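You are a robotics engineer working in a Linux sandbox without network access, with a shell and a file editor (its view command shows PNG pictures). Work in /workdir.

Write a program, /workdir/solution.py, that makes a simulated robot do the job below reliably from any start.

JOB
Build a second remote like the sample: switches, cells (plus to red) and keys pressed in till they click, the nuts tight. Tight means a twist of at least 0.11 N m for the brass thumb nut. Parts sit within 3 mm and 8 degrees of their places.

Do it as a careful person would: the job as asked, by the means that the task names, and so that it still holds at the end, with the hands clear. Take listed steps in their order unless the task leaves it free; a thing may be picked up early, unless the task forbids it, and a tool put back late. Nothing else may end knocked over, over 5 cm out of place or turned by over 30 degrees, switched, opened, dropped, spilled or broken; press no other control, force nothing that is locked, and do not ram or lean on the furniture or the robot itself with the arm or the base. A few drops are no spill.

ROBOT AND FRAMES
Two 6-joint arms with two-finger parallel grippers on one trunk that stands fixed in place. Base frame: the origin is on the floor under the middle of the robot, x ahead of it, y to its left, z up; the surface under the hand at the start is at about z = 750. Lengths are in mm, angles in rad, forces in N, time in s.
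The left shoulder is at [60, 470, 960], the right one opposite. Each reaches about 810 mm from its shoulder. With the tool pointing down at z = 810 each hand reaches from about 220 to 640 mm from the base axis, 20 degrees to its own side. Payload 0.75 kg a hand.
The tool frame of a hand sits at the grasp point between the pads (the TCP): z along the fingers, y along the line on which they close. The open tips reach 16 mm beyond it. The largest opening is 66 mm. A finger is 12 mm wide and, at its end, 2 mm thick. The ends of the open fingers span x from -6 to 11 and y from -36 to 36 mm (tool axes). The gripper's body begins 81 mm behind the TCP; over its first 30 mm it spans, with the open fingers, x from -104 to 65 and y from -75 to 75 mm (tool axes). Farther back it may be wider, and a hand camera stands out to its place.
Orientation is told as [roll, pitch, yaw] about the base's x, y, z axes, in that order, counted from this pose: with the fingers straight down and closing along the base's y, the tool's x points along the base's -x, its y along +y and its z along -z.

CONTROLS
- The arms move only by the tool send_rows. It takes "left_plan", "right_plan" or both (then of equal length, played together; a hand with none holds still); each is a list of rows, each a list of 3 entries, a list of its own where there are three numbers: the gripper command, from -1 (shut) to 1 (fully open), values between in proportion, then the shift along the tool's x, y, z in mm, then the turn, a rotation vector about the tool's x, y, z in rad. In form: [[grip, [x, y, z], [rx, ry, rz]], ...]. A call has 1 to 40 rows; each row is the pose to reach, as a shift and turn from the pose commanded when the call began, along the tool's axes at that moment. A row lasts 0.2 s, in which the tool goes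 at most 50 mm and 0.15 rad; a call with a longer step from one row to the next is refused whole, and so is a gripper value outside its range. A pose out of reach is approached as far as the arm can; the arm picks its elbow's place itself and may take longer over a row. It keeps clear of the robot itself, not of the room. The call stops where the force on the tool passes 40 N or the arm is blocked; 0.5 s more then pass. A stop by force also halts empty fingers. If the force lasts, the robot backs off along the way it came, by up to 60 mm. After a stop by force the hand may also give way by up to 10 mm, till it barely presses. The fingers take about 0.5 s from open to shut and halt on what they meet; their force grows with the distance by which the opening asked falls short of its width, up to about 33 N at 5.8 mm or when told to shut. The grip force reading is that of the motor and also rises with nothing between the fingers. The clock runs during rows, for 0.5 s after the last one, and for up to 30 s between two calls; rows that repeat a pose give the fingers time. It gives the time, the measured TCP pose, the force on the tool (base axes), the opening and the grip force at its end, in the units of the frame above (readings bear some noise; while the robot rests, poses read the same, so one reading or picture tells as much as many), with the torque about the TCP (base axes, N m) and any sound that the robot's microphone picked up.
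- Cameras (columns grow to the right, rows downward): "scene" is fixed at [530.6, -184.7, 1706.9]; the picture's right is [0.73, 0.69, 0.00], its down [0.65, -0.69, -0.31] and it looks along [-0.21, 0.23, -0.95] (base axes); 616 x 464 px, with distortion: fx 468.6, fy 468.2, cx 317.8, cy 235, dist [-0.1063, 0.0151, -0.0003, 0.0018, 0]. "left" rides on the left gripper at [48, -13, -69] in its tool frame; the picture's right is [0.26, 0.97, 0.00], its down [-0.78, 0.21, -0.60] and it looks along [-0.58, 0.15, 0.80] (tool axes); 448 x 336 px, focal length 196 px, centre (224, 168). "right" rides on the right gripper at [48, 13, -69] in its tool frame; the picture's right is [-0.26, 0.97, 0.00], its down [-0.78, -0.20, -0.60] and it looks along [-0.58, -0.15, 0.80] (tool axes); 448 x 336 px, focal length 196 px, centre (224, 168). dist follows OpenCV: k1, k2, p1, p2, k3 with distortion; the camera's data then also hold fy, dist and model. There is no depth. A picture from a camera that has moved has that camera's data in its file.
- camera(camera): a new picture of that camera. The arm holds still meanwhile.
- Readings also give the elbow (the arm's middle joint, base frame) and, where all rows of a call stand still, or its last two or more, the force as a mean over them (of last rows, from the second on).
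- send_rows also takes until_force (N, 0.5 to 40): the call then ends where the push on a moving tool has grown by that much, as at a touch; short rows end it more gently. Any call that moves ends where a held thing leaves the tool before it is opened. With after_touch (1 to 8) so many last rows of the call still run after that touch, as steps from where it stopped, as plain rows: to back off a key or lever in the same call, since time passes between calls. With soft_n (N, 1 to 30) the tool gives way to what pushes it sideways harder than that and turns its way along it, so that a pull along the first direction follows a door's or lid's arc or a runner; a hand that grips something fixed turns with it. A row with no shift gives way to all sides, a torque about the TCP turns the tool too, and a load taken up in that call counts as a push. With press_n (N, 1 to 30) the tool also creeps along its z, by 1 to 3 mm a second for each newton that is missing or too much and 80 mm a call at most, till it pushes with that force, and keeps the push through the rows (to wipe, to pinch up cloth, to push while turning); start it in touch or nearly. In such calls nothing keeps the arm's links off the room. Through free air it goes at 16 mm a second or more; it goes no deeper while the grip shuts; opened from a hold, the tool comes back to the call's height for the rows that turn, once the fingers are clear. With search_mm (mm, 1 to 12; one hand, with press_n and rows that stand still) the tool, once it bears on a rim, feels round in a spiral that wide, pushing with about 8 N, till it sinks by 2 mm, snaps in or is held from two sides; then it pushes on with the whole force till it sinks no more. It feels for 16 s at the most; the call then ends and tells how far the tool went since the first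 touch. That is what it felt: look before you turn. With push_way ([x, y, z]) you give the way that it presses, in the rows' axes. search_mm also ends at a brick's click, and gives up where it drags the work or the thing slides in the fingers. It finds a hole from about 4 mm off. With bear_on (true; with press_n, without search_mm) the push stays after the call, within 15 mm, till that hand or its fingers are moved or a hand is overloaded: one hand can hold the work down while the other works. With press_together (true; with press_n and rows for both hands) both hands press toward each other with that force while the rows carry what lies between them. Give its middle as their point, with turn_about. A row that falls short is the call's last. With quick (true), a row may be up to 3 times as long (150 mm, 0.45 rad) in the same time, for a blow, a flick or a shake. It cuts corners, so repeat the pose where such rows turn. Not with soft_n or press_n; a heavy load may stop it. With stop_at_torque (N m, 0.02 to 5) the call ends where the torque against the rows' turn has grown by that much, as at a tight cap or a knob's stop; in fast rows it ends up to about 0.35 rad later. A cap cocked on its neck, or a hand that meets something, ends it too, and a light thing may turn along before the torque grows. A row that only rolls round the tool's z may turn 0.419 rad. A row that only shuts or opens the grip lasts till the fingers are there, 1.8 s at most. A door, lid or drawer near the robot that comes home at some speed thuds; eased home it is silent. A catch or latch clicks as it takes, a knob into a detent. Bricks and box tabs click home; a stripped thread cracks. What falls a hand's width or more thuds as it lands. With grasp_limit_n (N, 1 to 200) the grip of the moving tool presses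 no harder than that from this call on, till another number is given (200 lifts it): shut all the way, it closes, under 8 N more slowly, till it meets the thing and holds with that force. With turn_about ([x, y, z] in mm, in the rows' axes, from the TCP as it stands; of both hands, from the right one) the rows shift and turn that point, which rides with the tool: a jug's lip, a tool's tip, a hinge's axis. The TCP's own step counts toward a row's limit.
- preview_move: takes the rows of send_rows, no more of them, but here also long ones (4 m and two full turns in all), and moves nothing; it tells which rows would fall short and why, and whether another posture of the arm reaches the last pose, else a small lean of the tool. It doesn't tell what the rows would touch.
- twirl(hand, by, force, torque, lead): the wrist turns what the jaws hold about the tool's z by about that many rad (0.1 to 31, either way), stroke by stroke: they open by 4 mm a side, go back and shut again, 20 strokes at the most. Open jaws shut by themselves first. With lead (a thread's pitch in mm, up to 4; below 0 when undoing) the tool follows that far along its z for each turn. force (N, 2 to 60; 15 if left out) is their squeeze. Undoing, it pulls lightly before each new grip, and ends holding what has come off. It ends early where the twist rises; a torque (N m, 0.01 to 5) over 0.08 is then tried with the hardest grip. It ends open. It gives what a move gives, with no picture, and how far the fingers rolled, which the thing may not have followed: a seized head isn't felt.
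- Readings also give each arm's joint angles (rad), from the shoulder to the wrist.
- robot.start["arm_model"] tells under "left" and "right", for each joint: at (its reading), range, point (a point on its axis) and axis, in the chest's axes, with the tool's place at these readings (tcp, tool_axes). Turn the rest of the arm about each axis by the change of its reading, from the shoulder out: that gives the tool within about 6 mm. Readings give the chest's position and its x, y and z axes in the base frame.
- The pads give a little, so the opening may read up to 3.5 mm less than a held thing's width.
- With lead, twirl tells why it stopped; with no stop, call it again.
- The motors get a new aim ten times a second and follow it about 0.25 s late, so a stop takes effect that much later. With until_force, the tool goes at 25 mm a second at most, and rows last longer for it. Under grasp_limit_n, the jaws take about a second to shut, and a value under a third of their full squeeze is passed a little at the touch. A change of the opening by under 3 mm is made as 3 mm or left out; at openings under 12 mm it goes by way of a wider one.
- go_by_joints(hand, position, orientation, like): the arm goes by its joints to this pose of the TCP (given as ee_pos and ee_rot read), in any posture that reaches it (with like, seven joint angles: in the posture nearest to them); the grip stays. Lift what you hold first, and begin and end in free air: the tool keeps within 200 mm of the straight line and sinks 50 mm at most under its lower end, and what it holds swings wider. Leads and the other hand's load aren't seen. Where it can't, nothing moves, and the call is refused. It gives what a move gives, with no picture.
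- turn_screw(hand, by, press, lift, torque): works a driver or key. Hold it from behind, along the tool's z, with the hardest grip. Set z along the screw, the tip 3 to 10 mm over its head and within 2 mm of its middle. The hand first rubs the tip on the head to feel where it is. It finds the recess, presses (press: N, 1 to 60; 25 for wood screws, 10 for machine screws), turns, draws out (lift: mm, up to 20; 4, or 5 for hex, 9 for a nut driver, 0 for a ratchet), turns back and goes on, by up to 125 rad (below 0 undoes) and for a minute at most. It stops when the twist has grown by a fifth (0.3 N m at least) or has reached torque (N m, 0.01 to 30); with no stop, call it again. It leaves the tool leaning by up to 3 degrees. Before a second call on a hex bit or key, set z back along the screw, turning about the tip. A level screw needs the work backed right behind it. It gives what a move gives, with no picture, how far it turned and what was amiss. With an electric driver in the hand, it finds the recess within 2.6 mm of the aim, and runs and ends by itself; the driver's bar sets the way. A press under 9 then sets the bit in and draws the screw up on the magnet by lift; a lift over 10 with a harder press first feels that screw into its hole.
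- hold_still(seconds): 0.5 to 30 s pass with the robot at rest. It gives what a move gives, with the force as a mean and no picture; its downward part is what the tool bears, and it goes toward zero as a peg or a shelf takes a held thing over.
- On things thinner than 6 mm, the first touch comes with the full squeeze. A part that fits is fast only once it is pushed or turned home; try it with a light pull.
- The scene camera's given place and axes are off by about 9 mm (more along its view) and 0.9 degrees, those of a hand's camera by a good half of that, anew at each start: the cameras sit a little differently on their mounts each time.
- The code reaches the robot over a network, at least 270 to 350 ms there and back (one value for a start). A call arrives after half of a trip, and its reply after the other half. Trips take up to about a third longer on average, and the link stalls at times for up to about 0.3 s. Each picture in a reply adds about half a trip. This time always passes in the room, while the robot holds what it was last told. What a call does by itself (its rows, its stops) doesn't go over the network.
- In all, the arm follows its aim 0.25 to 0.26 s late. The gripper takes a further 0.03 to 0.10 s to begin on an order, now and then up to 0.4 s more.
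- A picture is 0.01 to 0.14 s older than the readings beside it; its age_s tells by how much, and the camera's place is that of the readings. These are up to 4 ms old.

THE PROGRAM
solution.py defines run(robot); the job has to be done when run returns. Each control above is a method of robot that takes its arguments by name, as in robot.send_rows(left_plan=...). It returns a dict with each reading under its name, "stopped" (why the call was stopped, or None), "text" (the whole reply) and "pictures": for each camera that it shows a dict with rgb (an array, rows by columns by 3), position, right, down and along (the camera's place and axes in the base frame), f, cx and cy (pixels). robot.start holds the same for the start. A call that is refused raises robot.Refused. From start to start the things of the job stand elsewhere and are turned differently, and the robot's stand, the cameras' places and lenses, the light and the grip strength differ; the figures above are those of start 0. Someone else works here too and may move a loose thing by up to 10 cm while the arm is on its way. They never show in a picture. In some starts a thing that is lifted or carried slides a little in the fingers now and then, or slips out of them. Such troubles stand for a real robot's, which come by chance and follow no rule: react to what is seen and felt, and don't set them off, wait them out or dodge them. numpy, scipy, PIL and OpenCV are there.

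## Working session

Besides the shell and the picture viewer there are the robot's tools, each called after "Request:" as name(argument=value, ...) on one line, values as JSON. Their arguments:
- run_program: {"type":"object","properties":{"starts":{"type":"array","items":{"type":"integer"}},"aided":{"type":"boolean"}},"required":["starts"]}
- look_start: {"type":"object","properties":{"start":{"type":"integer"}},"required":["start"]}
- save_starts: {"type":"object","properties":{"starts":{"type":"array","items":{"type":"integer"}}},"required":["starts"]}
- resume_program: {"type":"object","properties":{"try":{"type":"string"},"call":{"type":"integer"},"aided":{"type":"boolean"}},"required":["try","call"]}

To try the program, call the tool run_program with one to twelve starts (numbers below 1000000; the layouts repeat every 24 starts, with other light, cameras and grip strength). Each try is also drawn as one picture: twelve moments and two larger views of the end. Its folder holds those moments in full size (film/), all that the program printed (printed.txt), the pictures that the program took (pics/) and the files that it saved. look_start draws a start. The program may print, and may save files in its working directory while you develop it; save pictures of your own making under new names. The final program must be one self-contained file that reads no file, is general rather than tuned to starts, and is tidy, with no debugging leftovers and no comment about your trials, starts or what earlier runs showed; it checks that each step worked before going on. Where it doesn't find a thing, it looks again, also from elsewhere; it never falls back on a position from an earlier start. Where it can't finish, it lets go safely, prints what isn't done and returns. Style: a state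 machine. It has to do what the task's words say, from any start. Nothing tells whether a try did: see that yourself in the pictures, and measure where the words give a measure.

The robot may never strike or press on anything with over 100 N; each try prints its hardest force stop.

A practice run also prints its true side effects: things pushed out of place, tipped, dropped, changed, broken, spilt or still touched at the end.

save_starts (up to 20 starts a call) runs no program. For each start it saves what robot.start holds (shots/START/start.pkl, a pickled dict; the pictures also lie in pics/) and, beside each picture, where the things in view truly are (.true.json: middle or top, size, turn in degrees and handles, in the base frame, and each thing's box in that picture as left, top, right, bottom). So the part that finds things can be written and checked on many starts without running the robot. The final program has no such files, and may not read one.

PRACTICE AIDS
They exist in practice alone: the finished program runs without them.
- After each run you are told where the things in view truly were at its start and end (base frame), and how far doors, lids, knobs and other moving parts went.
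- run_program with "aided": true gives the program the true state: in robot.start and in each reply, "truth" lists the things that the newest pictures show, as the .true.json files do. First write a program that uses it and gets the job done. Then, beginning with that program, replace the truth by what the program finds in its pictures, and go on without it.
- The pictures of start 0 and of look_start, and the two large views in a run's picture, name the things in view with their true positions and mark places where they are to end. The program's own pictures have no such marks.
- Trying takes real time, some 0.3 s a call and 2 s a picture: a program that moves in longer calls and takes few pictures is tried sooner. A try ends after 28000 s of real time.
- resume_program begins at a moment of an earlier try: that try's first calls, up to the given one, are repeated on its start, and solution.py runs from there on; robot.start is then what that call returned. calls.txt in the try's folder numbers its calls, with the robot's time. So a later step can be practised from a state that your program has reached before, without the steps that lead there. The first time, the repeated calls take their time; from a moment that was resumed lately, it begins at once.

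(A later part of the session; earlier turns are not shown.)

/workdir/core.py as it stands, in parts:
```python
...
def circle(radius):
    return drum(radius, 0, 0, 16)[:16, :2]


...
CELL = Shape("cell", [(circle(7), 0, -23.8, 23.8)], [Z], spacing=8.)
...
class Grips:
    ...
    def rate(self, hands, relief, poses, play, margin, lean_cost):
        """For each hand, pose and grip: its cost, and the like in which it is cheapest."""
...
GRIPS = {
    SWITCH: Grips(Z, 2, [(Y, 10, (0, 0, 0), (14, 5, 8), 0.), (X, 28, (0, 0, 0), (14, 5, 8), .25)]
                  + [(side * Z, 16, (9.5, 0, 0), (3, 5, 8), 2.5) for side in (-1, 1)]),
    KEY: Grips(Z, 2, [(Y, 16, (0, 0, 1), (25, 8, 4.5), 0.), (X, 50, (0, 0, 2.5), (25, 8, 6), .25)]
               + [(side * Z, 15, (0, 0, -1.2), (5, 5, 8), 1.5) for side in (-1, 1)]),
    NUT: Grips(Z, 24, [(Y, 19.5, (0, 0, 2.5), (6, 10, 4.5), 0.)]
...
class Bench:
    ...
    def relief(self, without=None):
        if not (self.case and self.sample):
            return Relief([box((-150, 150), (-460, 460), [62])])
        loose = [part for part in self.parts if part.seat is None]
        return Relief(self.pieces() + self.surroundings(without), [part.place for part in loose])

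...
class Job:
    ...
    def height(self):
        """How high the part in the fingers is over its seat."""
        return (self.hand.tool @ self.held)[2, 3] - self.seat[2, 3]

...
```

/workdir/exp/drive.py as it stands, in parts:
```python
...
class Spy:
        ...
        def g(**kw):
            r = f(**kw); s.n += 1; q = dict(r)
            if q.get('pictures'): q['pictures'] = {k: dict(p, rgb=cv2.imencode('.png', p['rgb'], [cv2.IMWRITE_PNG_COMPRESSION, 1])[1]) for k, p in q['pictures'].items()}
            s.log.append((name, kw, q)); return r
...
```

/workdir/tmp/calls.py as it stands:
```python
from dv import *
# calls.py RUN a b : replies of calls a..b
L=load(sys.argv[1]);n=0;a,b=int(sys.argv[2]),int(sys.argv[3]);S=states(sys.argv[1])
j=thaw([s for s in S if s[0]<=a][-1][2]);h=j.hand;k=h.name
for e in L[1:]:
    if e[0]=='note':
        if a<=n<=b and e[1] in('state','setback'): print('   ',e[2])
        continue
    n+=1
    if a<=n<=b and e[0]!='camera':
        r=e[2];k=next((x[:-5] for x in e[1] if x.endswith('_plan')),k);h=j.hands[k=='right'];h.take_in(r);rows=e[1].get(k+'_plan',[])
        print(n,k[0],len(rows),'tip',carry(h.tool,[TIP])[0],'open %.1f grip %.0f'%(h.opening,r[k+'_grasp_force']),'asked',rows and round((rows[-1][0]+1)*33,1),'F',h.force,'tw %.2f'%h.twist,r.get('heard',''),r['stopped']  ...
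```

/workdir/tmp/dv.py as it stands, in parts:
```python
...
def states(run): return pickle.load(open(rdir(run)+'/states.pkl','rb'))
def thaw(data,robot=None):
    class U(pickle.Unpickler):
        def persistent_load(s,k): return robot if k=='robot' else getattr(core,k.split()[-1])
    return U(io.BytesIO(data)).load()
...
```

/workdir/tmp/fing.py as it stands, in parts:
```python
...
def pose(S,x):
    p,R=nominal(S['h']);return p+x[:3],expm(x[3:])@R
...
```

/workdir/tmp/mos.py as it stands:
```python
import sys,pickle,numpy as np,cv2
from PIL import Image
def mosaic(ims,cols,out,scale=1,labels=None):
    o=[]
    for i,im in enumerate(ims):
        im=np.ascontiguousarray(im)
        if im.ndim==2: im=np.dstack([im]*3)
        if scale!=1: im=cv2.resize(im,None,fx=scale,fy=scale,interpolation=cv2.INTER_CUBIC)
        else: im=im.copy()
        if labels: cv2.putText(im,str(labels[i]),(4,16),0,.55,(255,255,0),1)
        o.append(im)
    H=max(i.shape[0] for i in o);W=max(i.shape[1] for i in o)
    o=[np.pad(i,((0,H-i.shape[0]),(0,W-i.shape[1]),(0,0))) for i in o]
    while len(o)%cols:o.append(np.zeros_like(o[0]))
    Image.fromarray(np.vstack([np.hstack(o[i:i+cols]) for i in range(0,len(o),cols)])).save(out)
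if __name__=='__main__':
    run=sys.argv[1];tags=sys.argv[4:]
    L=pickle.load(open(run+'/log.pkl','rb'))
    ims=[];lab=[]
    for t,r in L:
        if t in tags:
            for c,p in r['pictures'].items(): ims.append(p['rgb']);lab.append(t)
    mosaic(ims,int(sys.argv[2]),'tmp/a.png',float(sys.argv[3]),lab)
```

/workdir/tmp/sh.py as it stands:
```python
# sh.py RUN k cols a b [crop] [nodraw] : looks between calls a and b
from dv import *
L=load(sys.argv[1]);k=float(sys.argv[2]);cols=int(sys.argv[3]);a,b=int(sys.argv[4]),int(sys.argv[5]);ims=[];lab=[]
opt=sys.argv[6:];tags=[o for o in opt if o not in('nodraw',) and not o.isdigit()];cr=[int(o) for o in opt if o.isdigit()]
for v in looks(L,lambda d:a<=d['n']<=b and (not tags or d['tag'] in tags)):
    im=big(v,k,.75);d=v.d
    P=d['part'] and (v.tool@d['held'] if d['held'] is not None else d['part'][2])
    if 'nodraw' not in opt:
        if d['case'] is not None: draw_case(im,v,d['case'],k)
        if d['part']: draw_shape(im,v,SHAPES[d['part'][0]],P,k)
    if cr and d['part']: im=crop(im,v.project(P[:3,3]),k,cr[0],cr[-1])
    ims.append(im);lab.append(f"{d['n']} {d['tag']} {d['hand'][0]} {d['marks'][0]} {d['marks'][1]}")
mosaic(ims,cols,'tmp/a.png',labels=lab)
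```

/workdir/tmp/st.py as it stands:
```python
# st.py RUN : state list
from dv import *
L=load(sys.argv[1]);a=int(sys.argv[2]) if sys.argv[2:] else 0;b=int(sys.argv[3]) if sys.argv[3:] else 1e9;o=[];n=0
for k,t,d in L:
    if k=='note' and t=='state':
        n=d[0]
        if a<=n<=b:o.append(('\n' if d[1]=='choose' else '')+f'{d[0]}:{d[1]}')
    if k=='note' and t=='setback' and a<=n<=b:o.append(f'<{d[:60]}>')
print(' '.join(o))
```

Request:
run_program(starts=[1202,1203,1204,1205,1206,1209,1212,1219])

```text
start 1202: the program ran to its end; ended at 2194 s after 1141 calls; force stops 0; side effects: none; picture: runs/030_start1202/film.png
truly, at the start (base frame, mm): clear key plate middle [434.0, -170.0, 770.0], turned -90.0 degrees; key switch middle [505.0, 267.0, 755.0], turned 14.0 degrees; key switch middle [477.0, 165.0, 764.0], turned -25.0 degrees; key switch middle [496.0, -18.0, 759.0], turned 6.0 degrees; key switch middle [290.0, 108.0, 764.0], turned -16.0 degrees; key switch middle [277.0, 340.0, 764.0], turned -165.0 degrees; key switch middle [287.0, 257.0, 764.0], turned -87.0 degrees; key switch middle [416.0, 185.0, 764.0], turned 81.0 degrees; key switch middle [273.0, 179.0, 764.0], turned 144.0 degrees; orange cell middle [439.0, -315.0, 766.0], turned -90.0 degrees; orange cell middle [391.0, -315.0, 766.0], turned -90.0 degrees; brass thumb nut middle [452.0, -366.0, 766.0], turned 81.0 degrees; brass thumb nut middle [369.0, -233.0, 766.0], turned 32.0 degrees; blue rocker key middle [368.0, -178.0, 768.0], turned 57.0 degrees; red rocker key middle [486.0, 88.0, 766.0], turned -87.0 degrees; green rocker key middle [385.0, -379.0, 765.0], turned -145.0 degrees
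truly, at the end (base frame, mm): clear key plate middle [396.0, 66.0, 790.0], turned -96.0 degrees; key switch middle [373.0, 16.0, 778.0], turned 84.0 degrees; key switch middle [384.0, 118.0, 778.0], turned -96.0 degrees; key switch middle [377.0, 50.0, 778.0], turned 84.0 degrees; key switch middle [407.0, 13.0, 778.0], turned -96.0 degrees; key switch middle [411.0, 47.0, 778.0], turned -96.0 degrees; key switch middle [414.0, 80.0, 778.0], turned -96.0 degrees; key switch middle [380.0, 84.0, 778.0], turned -96.0 degrees; orange cell middle [344.0, 105.0, 776.0], turned -95.0 degrees; orange cell middle [337.0, 37.0, 777.0], turned -94.0 degrees; brass thumb nut middle [404.0, 142.0, 800.0], turned 34.0 degrees; brass thumb nut middle [387.0, -11.0, 800.0], turned 70.0 degrees; blue rocker key middle [402.0, 116.0, 797.0], turned -96.0 degrees; red rocker key middle [398.0, 83.0, 797.0], turned -95.0 degrees; green rocker key middle [394.0, 49.0, 797.0], turned 83.0 degrees; black rocker key middle [391.0, 15.0, 797.0], turned -96.0 degrees
[768] grip_nut: the fingers do not get down round the part
The remote is built; its nuts held 0.22 N m and 0.21 N m

start 1203: the program ran to its end; ended at 1797 s after 709 calls; force stops 0; side effects: none; picture: runs/030_start1203/film.png
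truly, at the start (base frame, mm): clear key plate middle [534.0, 30.0, 770.0], turned -90.0 degrees; key switch middle [607.0, 227.0, 755.0], turned 171.0 degrees; key switch middle [373.0, 164.0, 764.0], turned 154.0 degrees; key switch middle [487.0, 377.0, 764.0], turned 113.0 degrees; key switch middle [374.0, 281.0, 764.0], turned 179.0 degrees; key switch middle [368.0, 464.0, 764.0], turned 178.0 degrees; key switch middle [379.0, 370.0, 764.0], turned -159.0 degrees; key switch middle [430.0, 377.0, 764.0], turned 175.0 degrees; key switch middle [395.0, 509.0, 764.0], turned 173.0 degrees; orange cell middle [539.0, -115.0, 766.0], turned -90.0 degrees; orange cell middle [491.0, -115.0, 766.0], turned -90.0 degrees; brass thumb nut middle [591.0, -160.0, 757.0], turned -125.0 degrees; brass thumb nut middle [381.0, -76.0, 766.0], turned 85.0 degrees; blue rocker key middle [399.0, 72.0, 768.0], turned 33.0 degrees; red rocker key middle [451.0, 93.0, 768.0], turned -170.0 degrees; green rocker key middle [439.0, -89.0, 768.0], turned 71.0 degrees
truly, at the end (base frame, mm): clear key plate middle [534.0, 30.0, 770.0], turned -90.0 degrees; key switch middle [511.0, 275.0, 778.0], turned 88.0 degrees; key switch middle [510.0, 241.0, 778.0], turned -91.0 degrees; key switch middle [478.0, 310.0, 778.0], turned -92.0 degrees; key switch middle [512.0, 309.0, 778.0], turned -92.0 degrees; key switch middle [509.0, 207.0, 778.0], turned -92.0 degrees; key switch middle [476.0, 242.0, 778.0], turned -92.0 degrees; key switch middle [477.0, 276.0, 778.0], turned -92.0 degrees; key switch middle [475.0, 208.0, 778.0], turned -92.0 degrees; orange cell middle [440.0, 294.0, 777.0], turned -90.0 degrees; orange cell middle [472.0, -87.0, 766.0], turned -114.0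 degrees; brass thumb nut middle [591.0, -160.0, 757.0], turned -125.0 degrees; brass thumb nut middle [380.0, -76.0, 766.0], turned 85.0 degrees; blue rocker key middle [399.0, 71.0, 768.0], turned 33.0 degrees; red rocker key middle [451.0, 93.0, 768.0], turned -170.0 degrees; green rocker key middle [437.0, -86.0, 768.0], turned 68.0 degrees
[128] inspect: the black switch is not where it was
[470] put_down: the right arm was stopped in row 11 (right hand): the held thing left the tool; the commanded pose is now the measured one
[548] make_room: no hand can take and fit the orange cell
[568] make_room: no hand can take and fit the orange cell
[584] make_room: no hand can take and fit the orange cell
[604] make_room: no hand can take and fit the orange cell
[619] make_room: no hand can take and fit the orange cell
[637] make_room: no hand can take and fit the orange cell
[653] make_room: no hand can take and fit the orange cell
[671] make_room: no hand can take and fit the orange cell
[691] make_room: no hand can take and fit the orange cell
[709] make_room: no hand can take and fit the orange cell

start 1204: the program ran to its end; ended at 2573 s after 1299 calls; force stops 0; side effects: none; picture: runs/030_start1204/film.png
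truly, at the start (base frame, mm): clear key plate middle [484.0, -170.0, 770.0], turned -90.0 degrees; key switch middle [356.0, 160.0, 764.0], turned 173.0 degrees; key switch middle [545.0, 115.0, 755.0], turned 156.0 degrees; key switch middle [406.0, 176.0, 764.0], turned -107.0 degrees; key switch middle [494.0, 212.0, 764.0], turned 76.0 degrees; key switch middle [347.0, -103.0, 764.0], turned -6.0 degrees; key switch middle [342.0, 20.0, 764.0], turned 37.0 degrees; key switch middle [355.0, 279.0, 764.0], turned 26.0 degrees; key switch middle [330.0, 67.0, 764.0], turned -2.0 degrees; orange cell middle [489.0, -315.0, 766.0], turned -90.0 degrees; orange cell middle [441.0, -315.0, 766.0], turned -90.0 degrees; brass thumb nut middle [325.0, -63.0, 766.0], turned 93.0 degrees; brass thumb nut middle [379.0, -186.0, 766.0], turned -177.0 degrees; blue rocker key middle [326.0, -330.0, 768.0], turned 159.0 degrees; red rocker key middle [552.0, 69.0, 758.0], turned 13.0 degrees; green rocker key middle [328.0, -246.0, 768.0], turned 124.0 degrees
truly, at the end (base frame, mm): clear key plate middle [442.0, 53.0, 790.0], turned -96.0 degrees; key switch middle [423.0, 37.0, 778.0], turned -97.0 degrees; key switch middle [461.0, 68.0, 778.0], turned 83.0 degrees; key switch middle [427.0, 71.0, 778.0], turned 84.0 degrees; key switch middle [457.0, 34.0, 778.0], turned 84.0 degrees; key switch middle [420.0, 4.0, 778.0], turned -96.0 degrees; key switch middle [464.0, 101.0, 778.0], turned -96.0 degrees; key switch middle [453.0, 0.0, 778.0], turned 84.0 degrees; key switch middle [430.0, 105.0, 778.0], turned -96.0 degrees; orange cell middle [391.0, 92.0, 776.0], turned -95.0 degrees; orange cell middle [384.0, 25.0, 776.0], turned -95.0 degrees; brass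 thumb nut middle [434.0, -24.0, 800.0], turned 86.0 degrees; brass thumb nut middle [450.0, 129.0, 800.0], turned 129.0 degrees; blue rocker key middle [447.0, 104.0, 797.0], turned 84.0 degrees; red rocker key middle [444.0, 70.0, 797.0], turned 84.0 degrees; green rocker key middle [440.0, 36.0, 797.0], turned 83.0 degrees
[848] grip_nut: the fingers do not get down round the part
The remote is built; its nuts held 0.20 N m and 0.19 N m

start 1205: the program ran to its end; ended at 2500 s after 1172 calls; force stops 0; side effects: none; picture: runs/030_start1205/film.png
truly, at the start (base frame, mm): clear key plate middle [434.0, -120.0, 770.0], turned -90.0 degrees; key switch middle [420.0, 288.0, 764.0], turned 9.0 degrees; key switch middle [477.0, 195.0, 764.0], turned 9.0 degrees; key switch middle [274.0, 339.0, 764.0], turned 95.0 degrees; key switch middle [268.0, 63.0, 764.0], turned -179.0 degrees; key switch middle [309.0, -24.0, 764.0], turned 107.0 degrees; key switch middle [273.0, 228.0, 764.0], turned 152.0 degrees; key switch middle [354.0, 275.0, 764.0], turned 168.0 degrees; key switch middle [284.0, 178.0, 764.0], turned 134.0 degrees; orange cell middle [439.0, -265.0, 766.0], turned -90.0 degrees; orange cell middle [391.0, -265.0, 766.0], turned -90.0 degrees; brass thumb nut middle [491.0, -65.0, 757.0], turned 39.0 degrees; brass thumb nut middle [288.0, -276.0, 766.0], turned 151.0 degrees; blue rocker key middle [329.0, -306.0, 768.0], turned -163.0 degrees; red rocker key middle [279.0, -138.0, 768.0], turned -154.0 degrees; green rocker key middle [282.0, -188.0, 768.0], turned -80.0 degrees
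truly, at the end (base frame, mm): clear key plate middle [399.0, 101.0, 790.0], turned -90.0 degrees; key switch middle [382.0, 85.0, 778.0], turned -90.0 degrees; key switch middle [416.0, 119.0, 778.0], turned -90.0 degrees; key switch middle [382.0, 51.0, 778.0], turned -90.0 degrees; key switch middle [416.0, 85.0, 778.0], turned 90.0 degrees; key switch middle [382.0, 119.0, 778.0], turned -90.0 degrees; key switch middle [416.0, 51.0, 778.0], turned -90.0 degrees; key switch middle [382.0, 153.0, 778.0], turned -90.0 degrees; orange cell middle [344.0, 136.0, 776.0], turned -89.0 degrees; orange cell middle [344.0, 68.0, 776.0], turned -89.0 degrees; brass thumb nut middle [399.0, 25.0, 800.0], turned 110.0 degrees; brass thumb nut middle [399.0, 179.0, 800.0], turned 87.0 degrees; blue rocker key middle [399.0, 152.0, 797.0], turned 90.0 degrees; red rocker key middle [399.0, 118.0, 797.0], turned -91.0 degrees; green rocker key middle [399.0, 84.0, 797.0], turned -90.0 degrees; black rocker key middle [399.0, 50.0, 797.0], turned -90.0 degrees
[318] inspect: the black switch is not where it was
The remote is built; its nuts held 0.20 N m and 0.24 N m

start 1206: the program ran to its end; ended at 2956 s after 1412 calls; force stops 0; side effects: none; picture: runs/030_start1206/film.png
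truly, at the start (base frame, mm): clear key plate middle [384.0, -120.0, 770.0], turned -90.0 degrees; key switch middle [439.0, 208.0, 758.0], turned -2.0 degrees; key switch middle [452.0, 67.0, 755.0], turned -176.0 degrees; key switch middle [444.0, 257.0, 755.0], turned -164.0 degrees; key switch middle [241.0, 51.0, 764.0], turned -49.0 degrees; key switch middle [243.0, 390.0, 764.0], turned 46.0 degrees; key switch middle [443.0, 125.0, 755.0], turned 160.0 degrees; key switch middle [245.0, 334.0, 764.0], turned 176.0 degrees; key switch middle [238.0, 296.0, 764.0], turned 107.0 degrees; orange cell middle [389.0, -265.0, 766.0], turned -90.0 degrees; orange cell middle [341.0, -265.0, 766.0], turned -90.0 degrees; brass thumb nut middle [208.0, -50.0, 760.0], turned -91.0 degrees; brass thumb nut middle [284.0, -60.0, 766.0], turned 171.0 degrees; blue rocker key middle [272.0, -97.0, 768.0], turned -79.0 degrees; red rocker key middle [277.0, 278.0, 768.0], turned -175.0 degrees; green rocker key middle [454.0, -63.0, 758.0], turned 0.0 degrees
truly, at the end (base frame, mm): clear key plate middle [349.0, 100.0, 790.0], turned -90.0 degrees; key switch middle [367.0, 84.0, 778.0], turned -90.0 degrees; key switch middle [332.0, 152.0, 778.0], turned 90.0 degrees; key switch middle [333.0, 118.0, 778.0], turned -90.0 degrees; key switch middle [333.0, 50.0, 778.0], turned -90.0 degrees; key switch middle [367.0, 118.0, 778.0], turned -91.0 degrees; key switch middle [333.0, 84.0, 778.0], turned -90.0 degrees; key switch middle [367.0, 50.0, 778.0], turned -90.0 degrees; orange cell middle [294.0, 135.0, 777.0], turned -88.0 degrees; orange cell middle [295.0, 67.0, 776.0], turned -89.0 degrees; brass thumb nut middle [349.0, 178.0, 800.0], turned -141.0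 degrees; brass thumb nut middle [350.0, 24.0, 800.0], turned 159.0 degrees; blue rocker key middle [349.0, 151.0, 797.0], turned -90.0 degrees; red rocker key middle [349.0, 117.0, 797.0], turned -91.0 degrees; green rocker key middle [349.0, 83.0, 797.0], turned -90.0 degrees; black rocker key middle [350.0, 49.0, 797.0], turned 90.0 degrees
[1103] inspect: the brass nut is not where it was
The remote is built; its nuts held 0.20 N m and 0.19 N m

start 1209: the program ran to its end; ended at 2653 s after 1312 calls; force stops 0; side effects: none; picture: runs/030_start1209/film.png
truly, at the start (base frame, mm): clear key plate middle [384.0, -120.0, 770.0], turned -90.0 degrees; key switch middle [433.0, 209.0, 763.0], turned 0.0 degrees; key switch middle [241.0, 40.0, 764.0], turned 21.0 degrees; key switch middle [373.0, -13.0, 764.0], turned 83.0 degrees; key switch middle [228.0, 93.0, 764.0], turned -158.0 degrees; key switch middle [228.0, 279.0, 764.0], turned 6.0 degrees; key switch middle [229.0, 168.0, 764.0], turned 129.0 degrees; key switch middle [368.0, 256.0, 764.0], turned -2.0 degrees; key switch middle [424.0, 156.0, 764.0], turned -15.0 degrees; orange cell middle [389.0, -265.0, 766.0], turned -90.0 degrees; orange cell middle [341.0, -265.0, 766.0], turned -90.0 degrees; brass thumb nut middle [280.0, -295.0, 766.0], turned -111.0 degrees; brass thumb nut middle [325.0, -180.0, 766.0], turned 109.0 degrees; blue rocker key middle [442.0, 27.0, 764.0], turned -82.0 degrees; red rocker key middle [245.0, -64.0, 768.0], turned -114.0 degrees; green rocker key middle [242.0, -188.0, 768.0], turned -177.0 degrees
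truly, at the end (base frame, mm): clear key plate middle [345.0, 112.0, 790.0], turned -95.0 degrees; key switch middle [358.0, 59.0, 778.0], turned -94.0 degrees; key switch middle [333.0, 164.0, 778.0], turned -95.0 degrees; key switch middle [361.0, 93.0, 778.0], turned -95.0 degrees; key switch middle [366.0, 161.0, 778.0], turned 85.0 degrees; key switch middle [324.0, 62.0, 778.0], turned 86.0 degrees; key switch middle [330.0, 130.0, 778.0], turned -95.0 degrees; key switch middle [327.0, 96.0, 778.0], turned 85.0 degrees; key switch middle [364.0, 127.0, 778.0], turned -95.0 degrees; orange cell middle [293.0, 150.0, 776.0], turned -94.0 degrees; orange cell middle [287.0, 83.0, 776.0], turned -94.0 degrees; brass thumb nut middle [352.0, 188.0, 800.0], turned -148.0 degrees; brass thumb nut middle [338.0, 35.0, 800.0], turned 139.0 degrees; blue rocker key middle [350.0, 162.0, 797.0], turned 85.0 degrees; red rocker key middle [347.0, 129.0, 797.0], turned -95.0 degrees; green rocker key middle [343.0, 95.0, 797.0], turned 85.0 degrees
The remote is built; its nuts held 0.19 N m and 0.20 N m

start 1212: the program ran to its end; ended at 2776 s after 1338 calls; force stops 0; side effects: none; picture: runs/030_start1212/film.png
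truly, at the start (base frame, mm): clear key plate middle [484.0, -120.0, 770.0], turned -90.0 degrees; key switch middle [516.0, 74.0, 764.0], turned -62.0 degrees; key switch middle [319.0, 144.0, 764.0], turned 176.0 degrees; key switch middle [454.0, 231.0, 764.0], turned -34.0 degrees; key switch middle [325.0, 307.0, 764.0], turned -171.0 degrees; key switch middle [522.0, 175.0, 764.0], turned -11.0 degrees; key switch middle [416.0, 284.0, 764.0], turned 141.0 degrees; key switch middle [325.0, 196.0, 764.0], turned 169.0 degrees; key switch middle [523.0, 359.0, 764.0], turned -17.0 degrees; orange cell middle [489.0, -265.0, 766.0], turned -90.0 degrees; orange cell middle [441.0, -265.0, 766.0], turned -90.0 degrees; brass thumb nut middle [478.0, -333.0, 760.0], turned -179.0 degrees; brass thumb nut middle [358.0, -314.0, 766.0], turned -37.0 degrees; blue rocker key middle [386.0, -132.0, 768.0], turned -90.0 degrees; red rocker key middle [323.0, 30.0, 768.0], turned 5.0 degrees; green rocker key middle [411.0, -170.0, 768.0], turned 85.0 degrees
truly, at the end (base frame, mm): clear key plate middle [447.0, 116.0, 790.0], turned -94.0 degrees; key switch middle [467.0, 165.0, 778.0], turned -95.0 degrees; key switch middle [465.0, 131.0, 778.0], turned -94.0 degrees; key switch middle [431.0, 134.0, 778.0], turned -95.0 degrees; key switch middle [426.0, 66.0, 778.0], turned -95.0 degrees; key switch middle [433.0, 168.0, 778.0], turned -95.0 degrees; key switch middle [428.0, 100.0, 778.0], turned -94.0 degrees; key switch middle [462.0, 97.0, 778.0], turned 85.0 degrees; key switch middle [460.0, 63.0, 778.0], turned 85.0 degrees; orange cell middle [394.0, 154.0, 776.0], turned -94.0 degrees; orange cell middle [389.0, 86.0, 776.0], turned -93.0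 degrees; brass thumb nut middle [452.0, 192.0, 800.0], turned -136.0 degrees; brass thumb nut middle [441.0, 39.0, 800.0], turned 121.0 degrees; blue rocker key middle [451.0, 167.0, 797.0], turned -94.0 degrees; red rocker key middle [448.0, 133.0, 797.0], turned 85.0 degrees; green rocker key middle [445.0, 99.0, 797.0], turned 86.0 degrees
[606] check_plate: the plate does not lie on its posts
[1081] take: the right arm was stopped in row 3 (right hand): the held thing left the tool; the commanded pose is now the measured one
The remote is built; its nuts held 0.21 N m and 0.20 N m

start 1219: the program ran to its end; ended at 2472 s after 1236 calls; force stops 0; side effects: none; picture: runs/030_start1219/film.png
truly, at the start (base frame, mm): clear key plate middle [434.0, -170.0, 770.0], turned -90.0 degrees; key switch middle [288.0, -61.0, 764.0], turned -169.0 degrees; key switch middle [487.0, 277.0, 761.0], turned 0.0 degrees; key switch middle [294.0, 95.0, 764.0], turned -141.0 degrees; key switch middle [450.0, 168.0, 764.0], turned 51.0 degrees; key switch middle [278.0, 191.0, 764.0], turned 52.0 degrees; key switch middle [346.0, 176.0, 764.0], turned 9.0 degrees; key switch middle [287.0, 7.0, 764.0], turned -105.0 degrees; key switch middle [273.0, 330.0, 764.0], turned 175.0 degrees; orange cell middle [439.0, -315.0, 766.0], turned -90.0 degrees; orange cell middle [391.0, -315.0, 766.0], turned -90.0 degrees; brass thumb nut middle [262.0, -375.0, 760.0], turned -46.0 degrees; brass thumb nut middle [375.0, -382.0, 757.0], turned 178.0 degrees; blue rocker key middle [373.0, -196.0, 768.0], turned 1.0 degrees; red rocker key middle [275.0, -285.0, 768.0], turned -36.0 degrees; green rocker key middle [271.0, -175.0, 768.0], turned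 16.0 degrees
truly, at the end (base frame, mm): clear key plate middle [401.0, 57.0, 790.0], turned -96.0 degrees; key switch middle [379.0, 8.0, 778.0], turned -96.0 degrees; key switch middle [383.0, 42.0, 778.0], turned -96.0 degrees; key switch middle [416.0, 38.0, 778.0], turned -96.0 degrees; key switch middle [386.0, 76.0, 778.0], turned -96.0 degrees; key switch middle [390.0, 109.0, 778.0], turned 84.0 degrees; key switch middle [420.0, 72.0, 778.0], turned 84.0 degrees; key switch middle [413.0, 4.0, 778.0], turned 84.0 degrees; orange cell middle [350.0, 97.0, 776.0], turned -95.0 degrees; orange cell middle [343.0, 29.0, 776.0], turned -95.0 degrees; brass thumb nut middle [393.0, -20.0, 800.0], turned -9.0 degrees; brass thumb nut middle [410.0, 133.0, 800.0], turned 97.0 degrees; blue rocker key middle [406.0, 108.0, 797.0], turned 84.0 degrees; red rocker key middle [403.0, 74.0, 797.0], turned -97.0 degrees; green rocker key middle [399.0, 41.0, 797.0], turned 83.0 degrees; black rocker key middle [395.0, 7.0, 797.0], turned -96.0 degrees
The remote is built; its nuts held 0.18 N m and 0.20 N m
```

```bash
cd /workdir; python3 tmp/st.py 030_start1203 440 720; python3 tmp/calls.py 030_start1203 460 476; python3 tmp/sh.py 030_start1203 1.3 3 462 552 take inspect survey put_down
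```

```text
443:bring 445:aim 449:insert 451:press 452:release 455:confirm 455:record 
455:choose 456:inspect 460:take 469:put_down <put_down: the right arm was stopped in row 11 (right hand): > 470:recover 474:survey 
491:choose 493:inspect 497:take 505:put_down 513:inspect 518:take 526:bring 528:aim 530:tilt_in 537:release 540:confirm 540:poke 548:record 
548:choose 548:make_room <make_room: no hand can take and fit the orange cell> 548:recover 550:survey 
568:choose 568:make_room <make_room: no hand can take and fit the orange cell> 568:recover 568:survey 
584:choose 584:make_room <make_room: no hand can take and fit the orange cell> 584:recover 584:survey 
604:choose 604:make_room <make_room: no hand can take and fit the orange cell> 604:recover 604:survey 
619:choose 619:make_room <make_room: no hand can take and fit the orange cell> 619:recover 619:survey 
637:choose 637:make_room <make_room: no hand can take and fit the orange cell> 637:recover 637:survey 
653:choose 653:make_room <make_room: no hand can take and fit the orange cell> 653:recover 653:survey 
671:choose 671:make_room <make_room: no hand can take and fit the orange cell> 671:recover 671:survey 
691:choose 691:make_room <make_room: no hand can take and fit the orange cell> 691:recover 691:survey 
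709:choose 709:make_room <make_room: no hand can take and fit the orange cell> 709:recover
    (460, 'take')
461 r 34 tip [  18.2  -364.53   22.29] open 18.9 grip 0 asked 19.0 F [ 0.1  0.5 -0.8] tw 0.00  
463 r 5 tip [  14.51 -364.68    9.75] open 18.9 grip 0 asked 19.0 F [ 1.   0.7 -0.7] tw 0.01  
464 r 4 tip [  17.65 -363.48   14.05] open 18.9 grip 0 asked 19.0 F [-0.3  0.6 -0.2] tw -0.01  
465 r 4 tip [  17.13 -364.75   13.52] open 18.9 grip 0 asked 19.0 F [3.2 2.8 0.3] tw -0.01  
466 r 6 tip [  14.61 -364.58    5.65] open 18.9 grip 0 asked 19.0 F [-3.5 -4.  -0.5] tw -0.01  
467 r 4 tip [  16.23 -365.31    5.79] open 18.9 grip 0 asked 19.0 F [-3.4 -2.7 -0.3] tw 0.01  
468 r 3 tip [  16.66 -365.07    6.28] open 12.6 grip 34 asked 0.0 F [-3.36 -2.72 -0.43] tw 0.01  
469 r 7 tip [  16.27 -365.11   28.3 ] open 12.6 grip 33 asked 0.0 F [-0.2  0.3 -0.2] tw 0.03  
    (469, 'put_down')
470 r 27 tip [ -18.72 -329.54   41.21] open 0.0 grip 25 asked 0.0 F [-1.4 -1.1 -0.4] tw -0.02  stopped in row 11 (right hand): the held thing left the tool; the commanded pose is now the measured one
    put_down: the right arm was stopped in row 11 (right hand): the held thing left the tool; the commanded pose is now the measured one
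    (470, 'recover')
471 r 1 tip [ -18.6  -329.32   42.2 ] open 0.0 grip 26 asked 0.0 F [ 1.4  1.5 -2.3] tw 0.02  
472 r 2 tip [ -18.29 -329.04   43.14] open 4.0 grip 0 asked 4.5 F [ 2.38  2.11 -1.7 ] tw -0.02  
473 r 1 tip [ -17.85 -328.71   44.63] open 4.0 grip 0 asked 4.5 F [-2.6 -0.7 -2.1] tw -0.00  
474 r 8 tip [ -14.58 -324.98   80.89] open 4.0 grip 0 asked 4.5 F [4.4 3.6 0.2] tw 0.00  
    (474, 'survey')
475 r 17 tip [  -9.6  -335.05   88.62] open 65.5 grip 0 asked 66.0 F [-0.1  0.3 -0.6] tw 0.01  
```

View /workdir/runs/030_start1203/film.png

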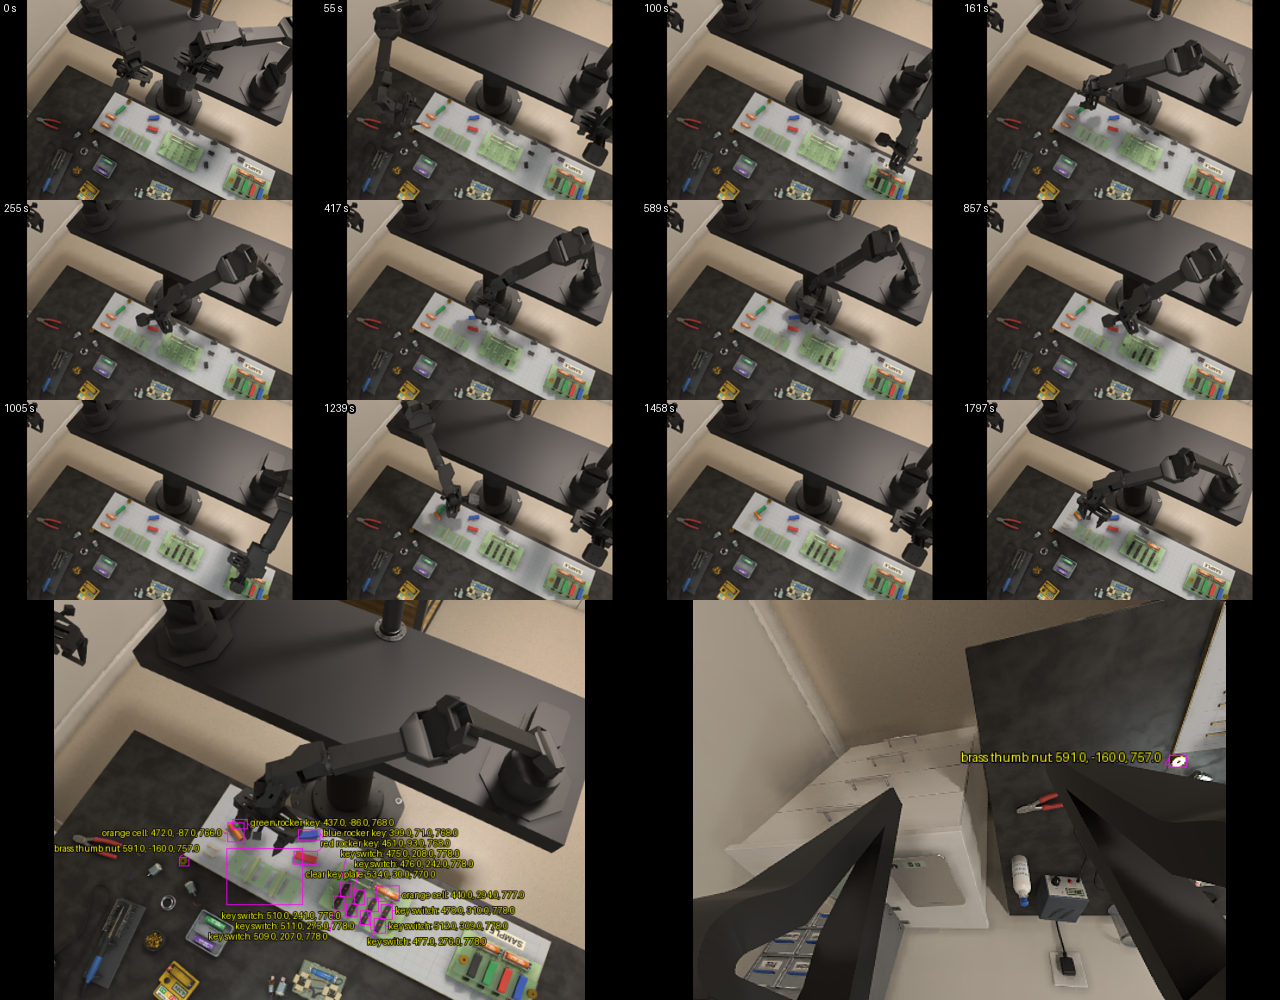

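```bash
cd /workdir && python3 tmp/sh.py 030_start1203 2.2 3 550 568 survey nodraw 600 500; cd tmp; cat > h69.py <<'EOF'
from dv import *
S=states('030_start1203')
j=thaw([s for s in S if s[0]==548 and s[1]=='make_room'][0][2])
p=j.part;print(p.pose,p.polarity)
for q in j.bench.parts: print(q.shape.name,q.colour,q.place,q.seat is not None,q.doubt)
for c in j.bench.clutter: print(c.mean(0),c[:,2].max())
r=j.bench.relief(p);g=GRIPS[CELL]
for play,m in((5,2),(4.5,1)):
    c,l=g.rate(j.hands,r,p.pose[None],play,m,2.);print(c.min((1,2)))
h=r.height[330-80:330+80,640-420:640-260];im=np.uint8(np.clip((h+9)*6,0,255));im=cv2.resize(np.dstack([im]*3),None,fx=5,fy=5,interpolation=0)
for c in p.corners: cv2.circle(im,(int((c[1]+420)*5),int((c[0]+80)*5)),2,(0,100,255),-1)
cv2.imwrite('b.png',im)
EOF
python3 h69.py
```

```text
[[   0.39   -0.92   -0.     -0.05]
 [   0.92    0.39   -0.   -336.35]
 [   0.      0.      1.      7.01]
 [   0.      0.      0.      1.  ]] 0.0
key blue [ -74.55 -177.68    8.48] False 0
nut brass [ 117.44 -409.55   -1.99] False 0
nut brass [ -92.87 -325.62    7.  ] False 0
key green [ -34.7  -338.64    8.48] False 0
cell orange [-33.33  44.88  17.1 ] True 0
plate pale green [  60.26 -219.78   11.09] False 0
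key red [ -22.66 -156.58    8.5 ] False 0
switch black [ 4.4 25.9 17.5] True 0
switch black [ 5.36 59.89 17.5 ] True 0
switch black [  2.48 -42.07  17.5 ] True 0
switch black [ 3.44 -8.08 17.5 ] True 0
switch black [ 35.96 -43.02  17.5 ] True 0
switch black [38.84 58.94 17.5 ] True 0
switch black [36.92 -9.03 17.5 ] True 0
key black [-86.84 -26.6    8.5 ] False 0
switch black [37.88 24.96 17.5 ] True 0
cell orange [  -0.05 -336.35    7.01] False 0
[  25.4  -364.43    3.9 ] 3.899999999996098
[   7.   -364.74    3.9 ] 3.899999999996098
[  55.93 -363.89    3.9 ] 3.8999999999961013
[  74.33 -364.18    3.9 ] 3.8999999999961013
[  60.28 -252.78    8.5 ] 8.5
[  60.24 -186.78    8.5 ] 8.5
[   8.42 -339.93    3.9 ] 3.8999999999960995
[  -8.53 -332.77    3.9 ] 3.8999999999960995
[inf inf]
[inf inf]
```

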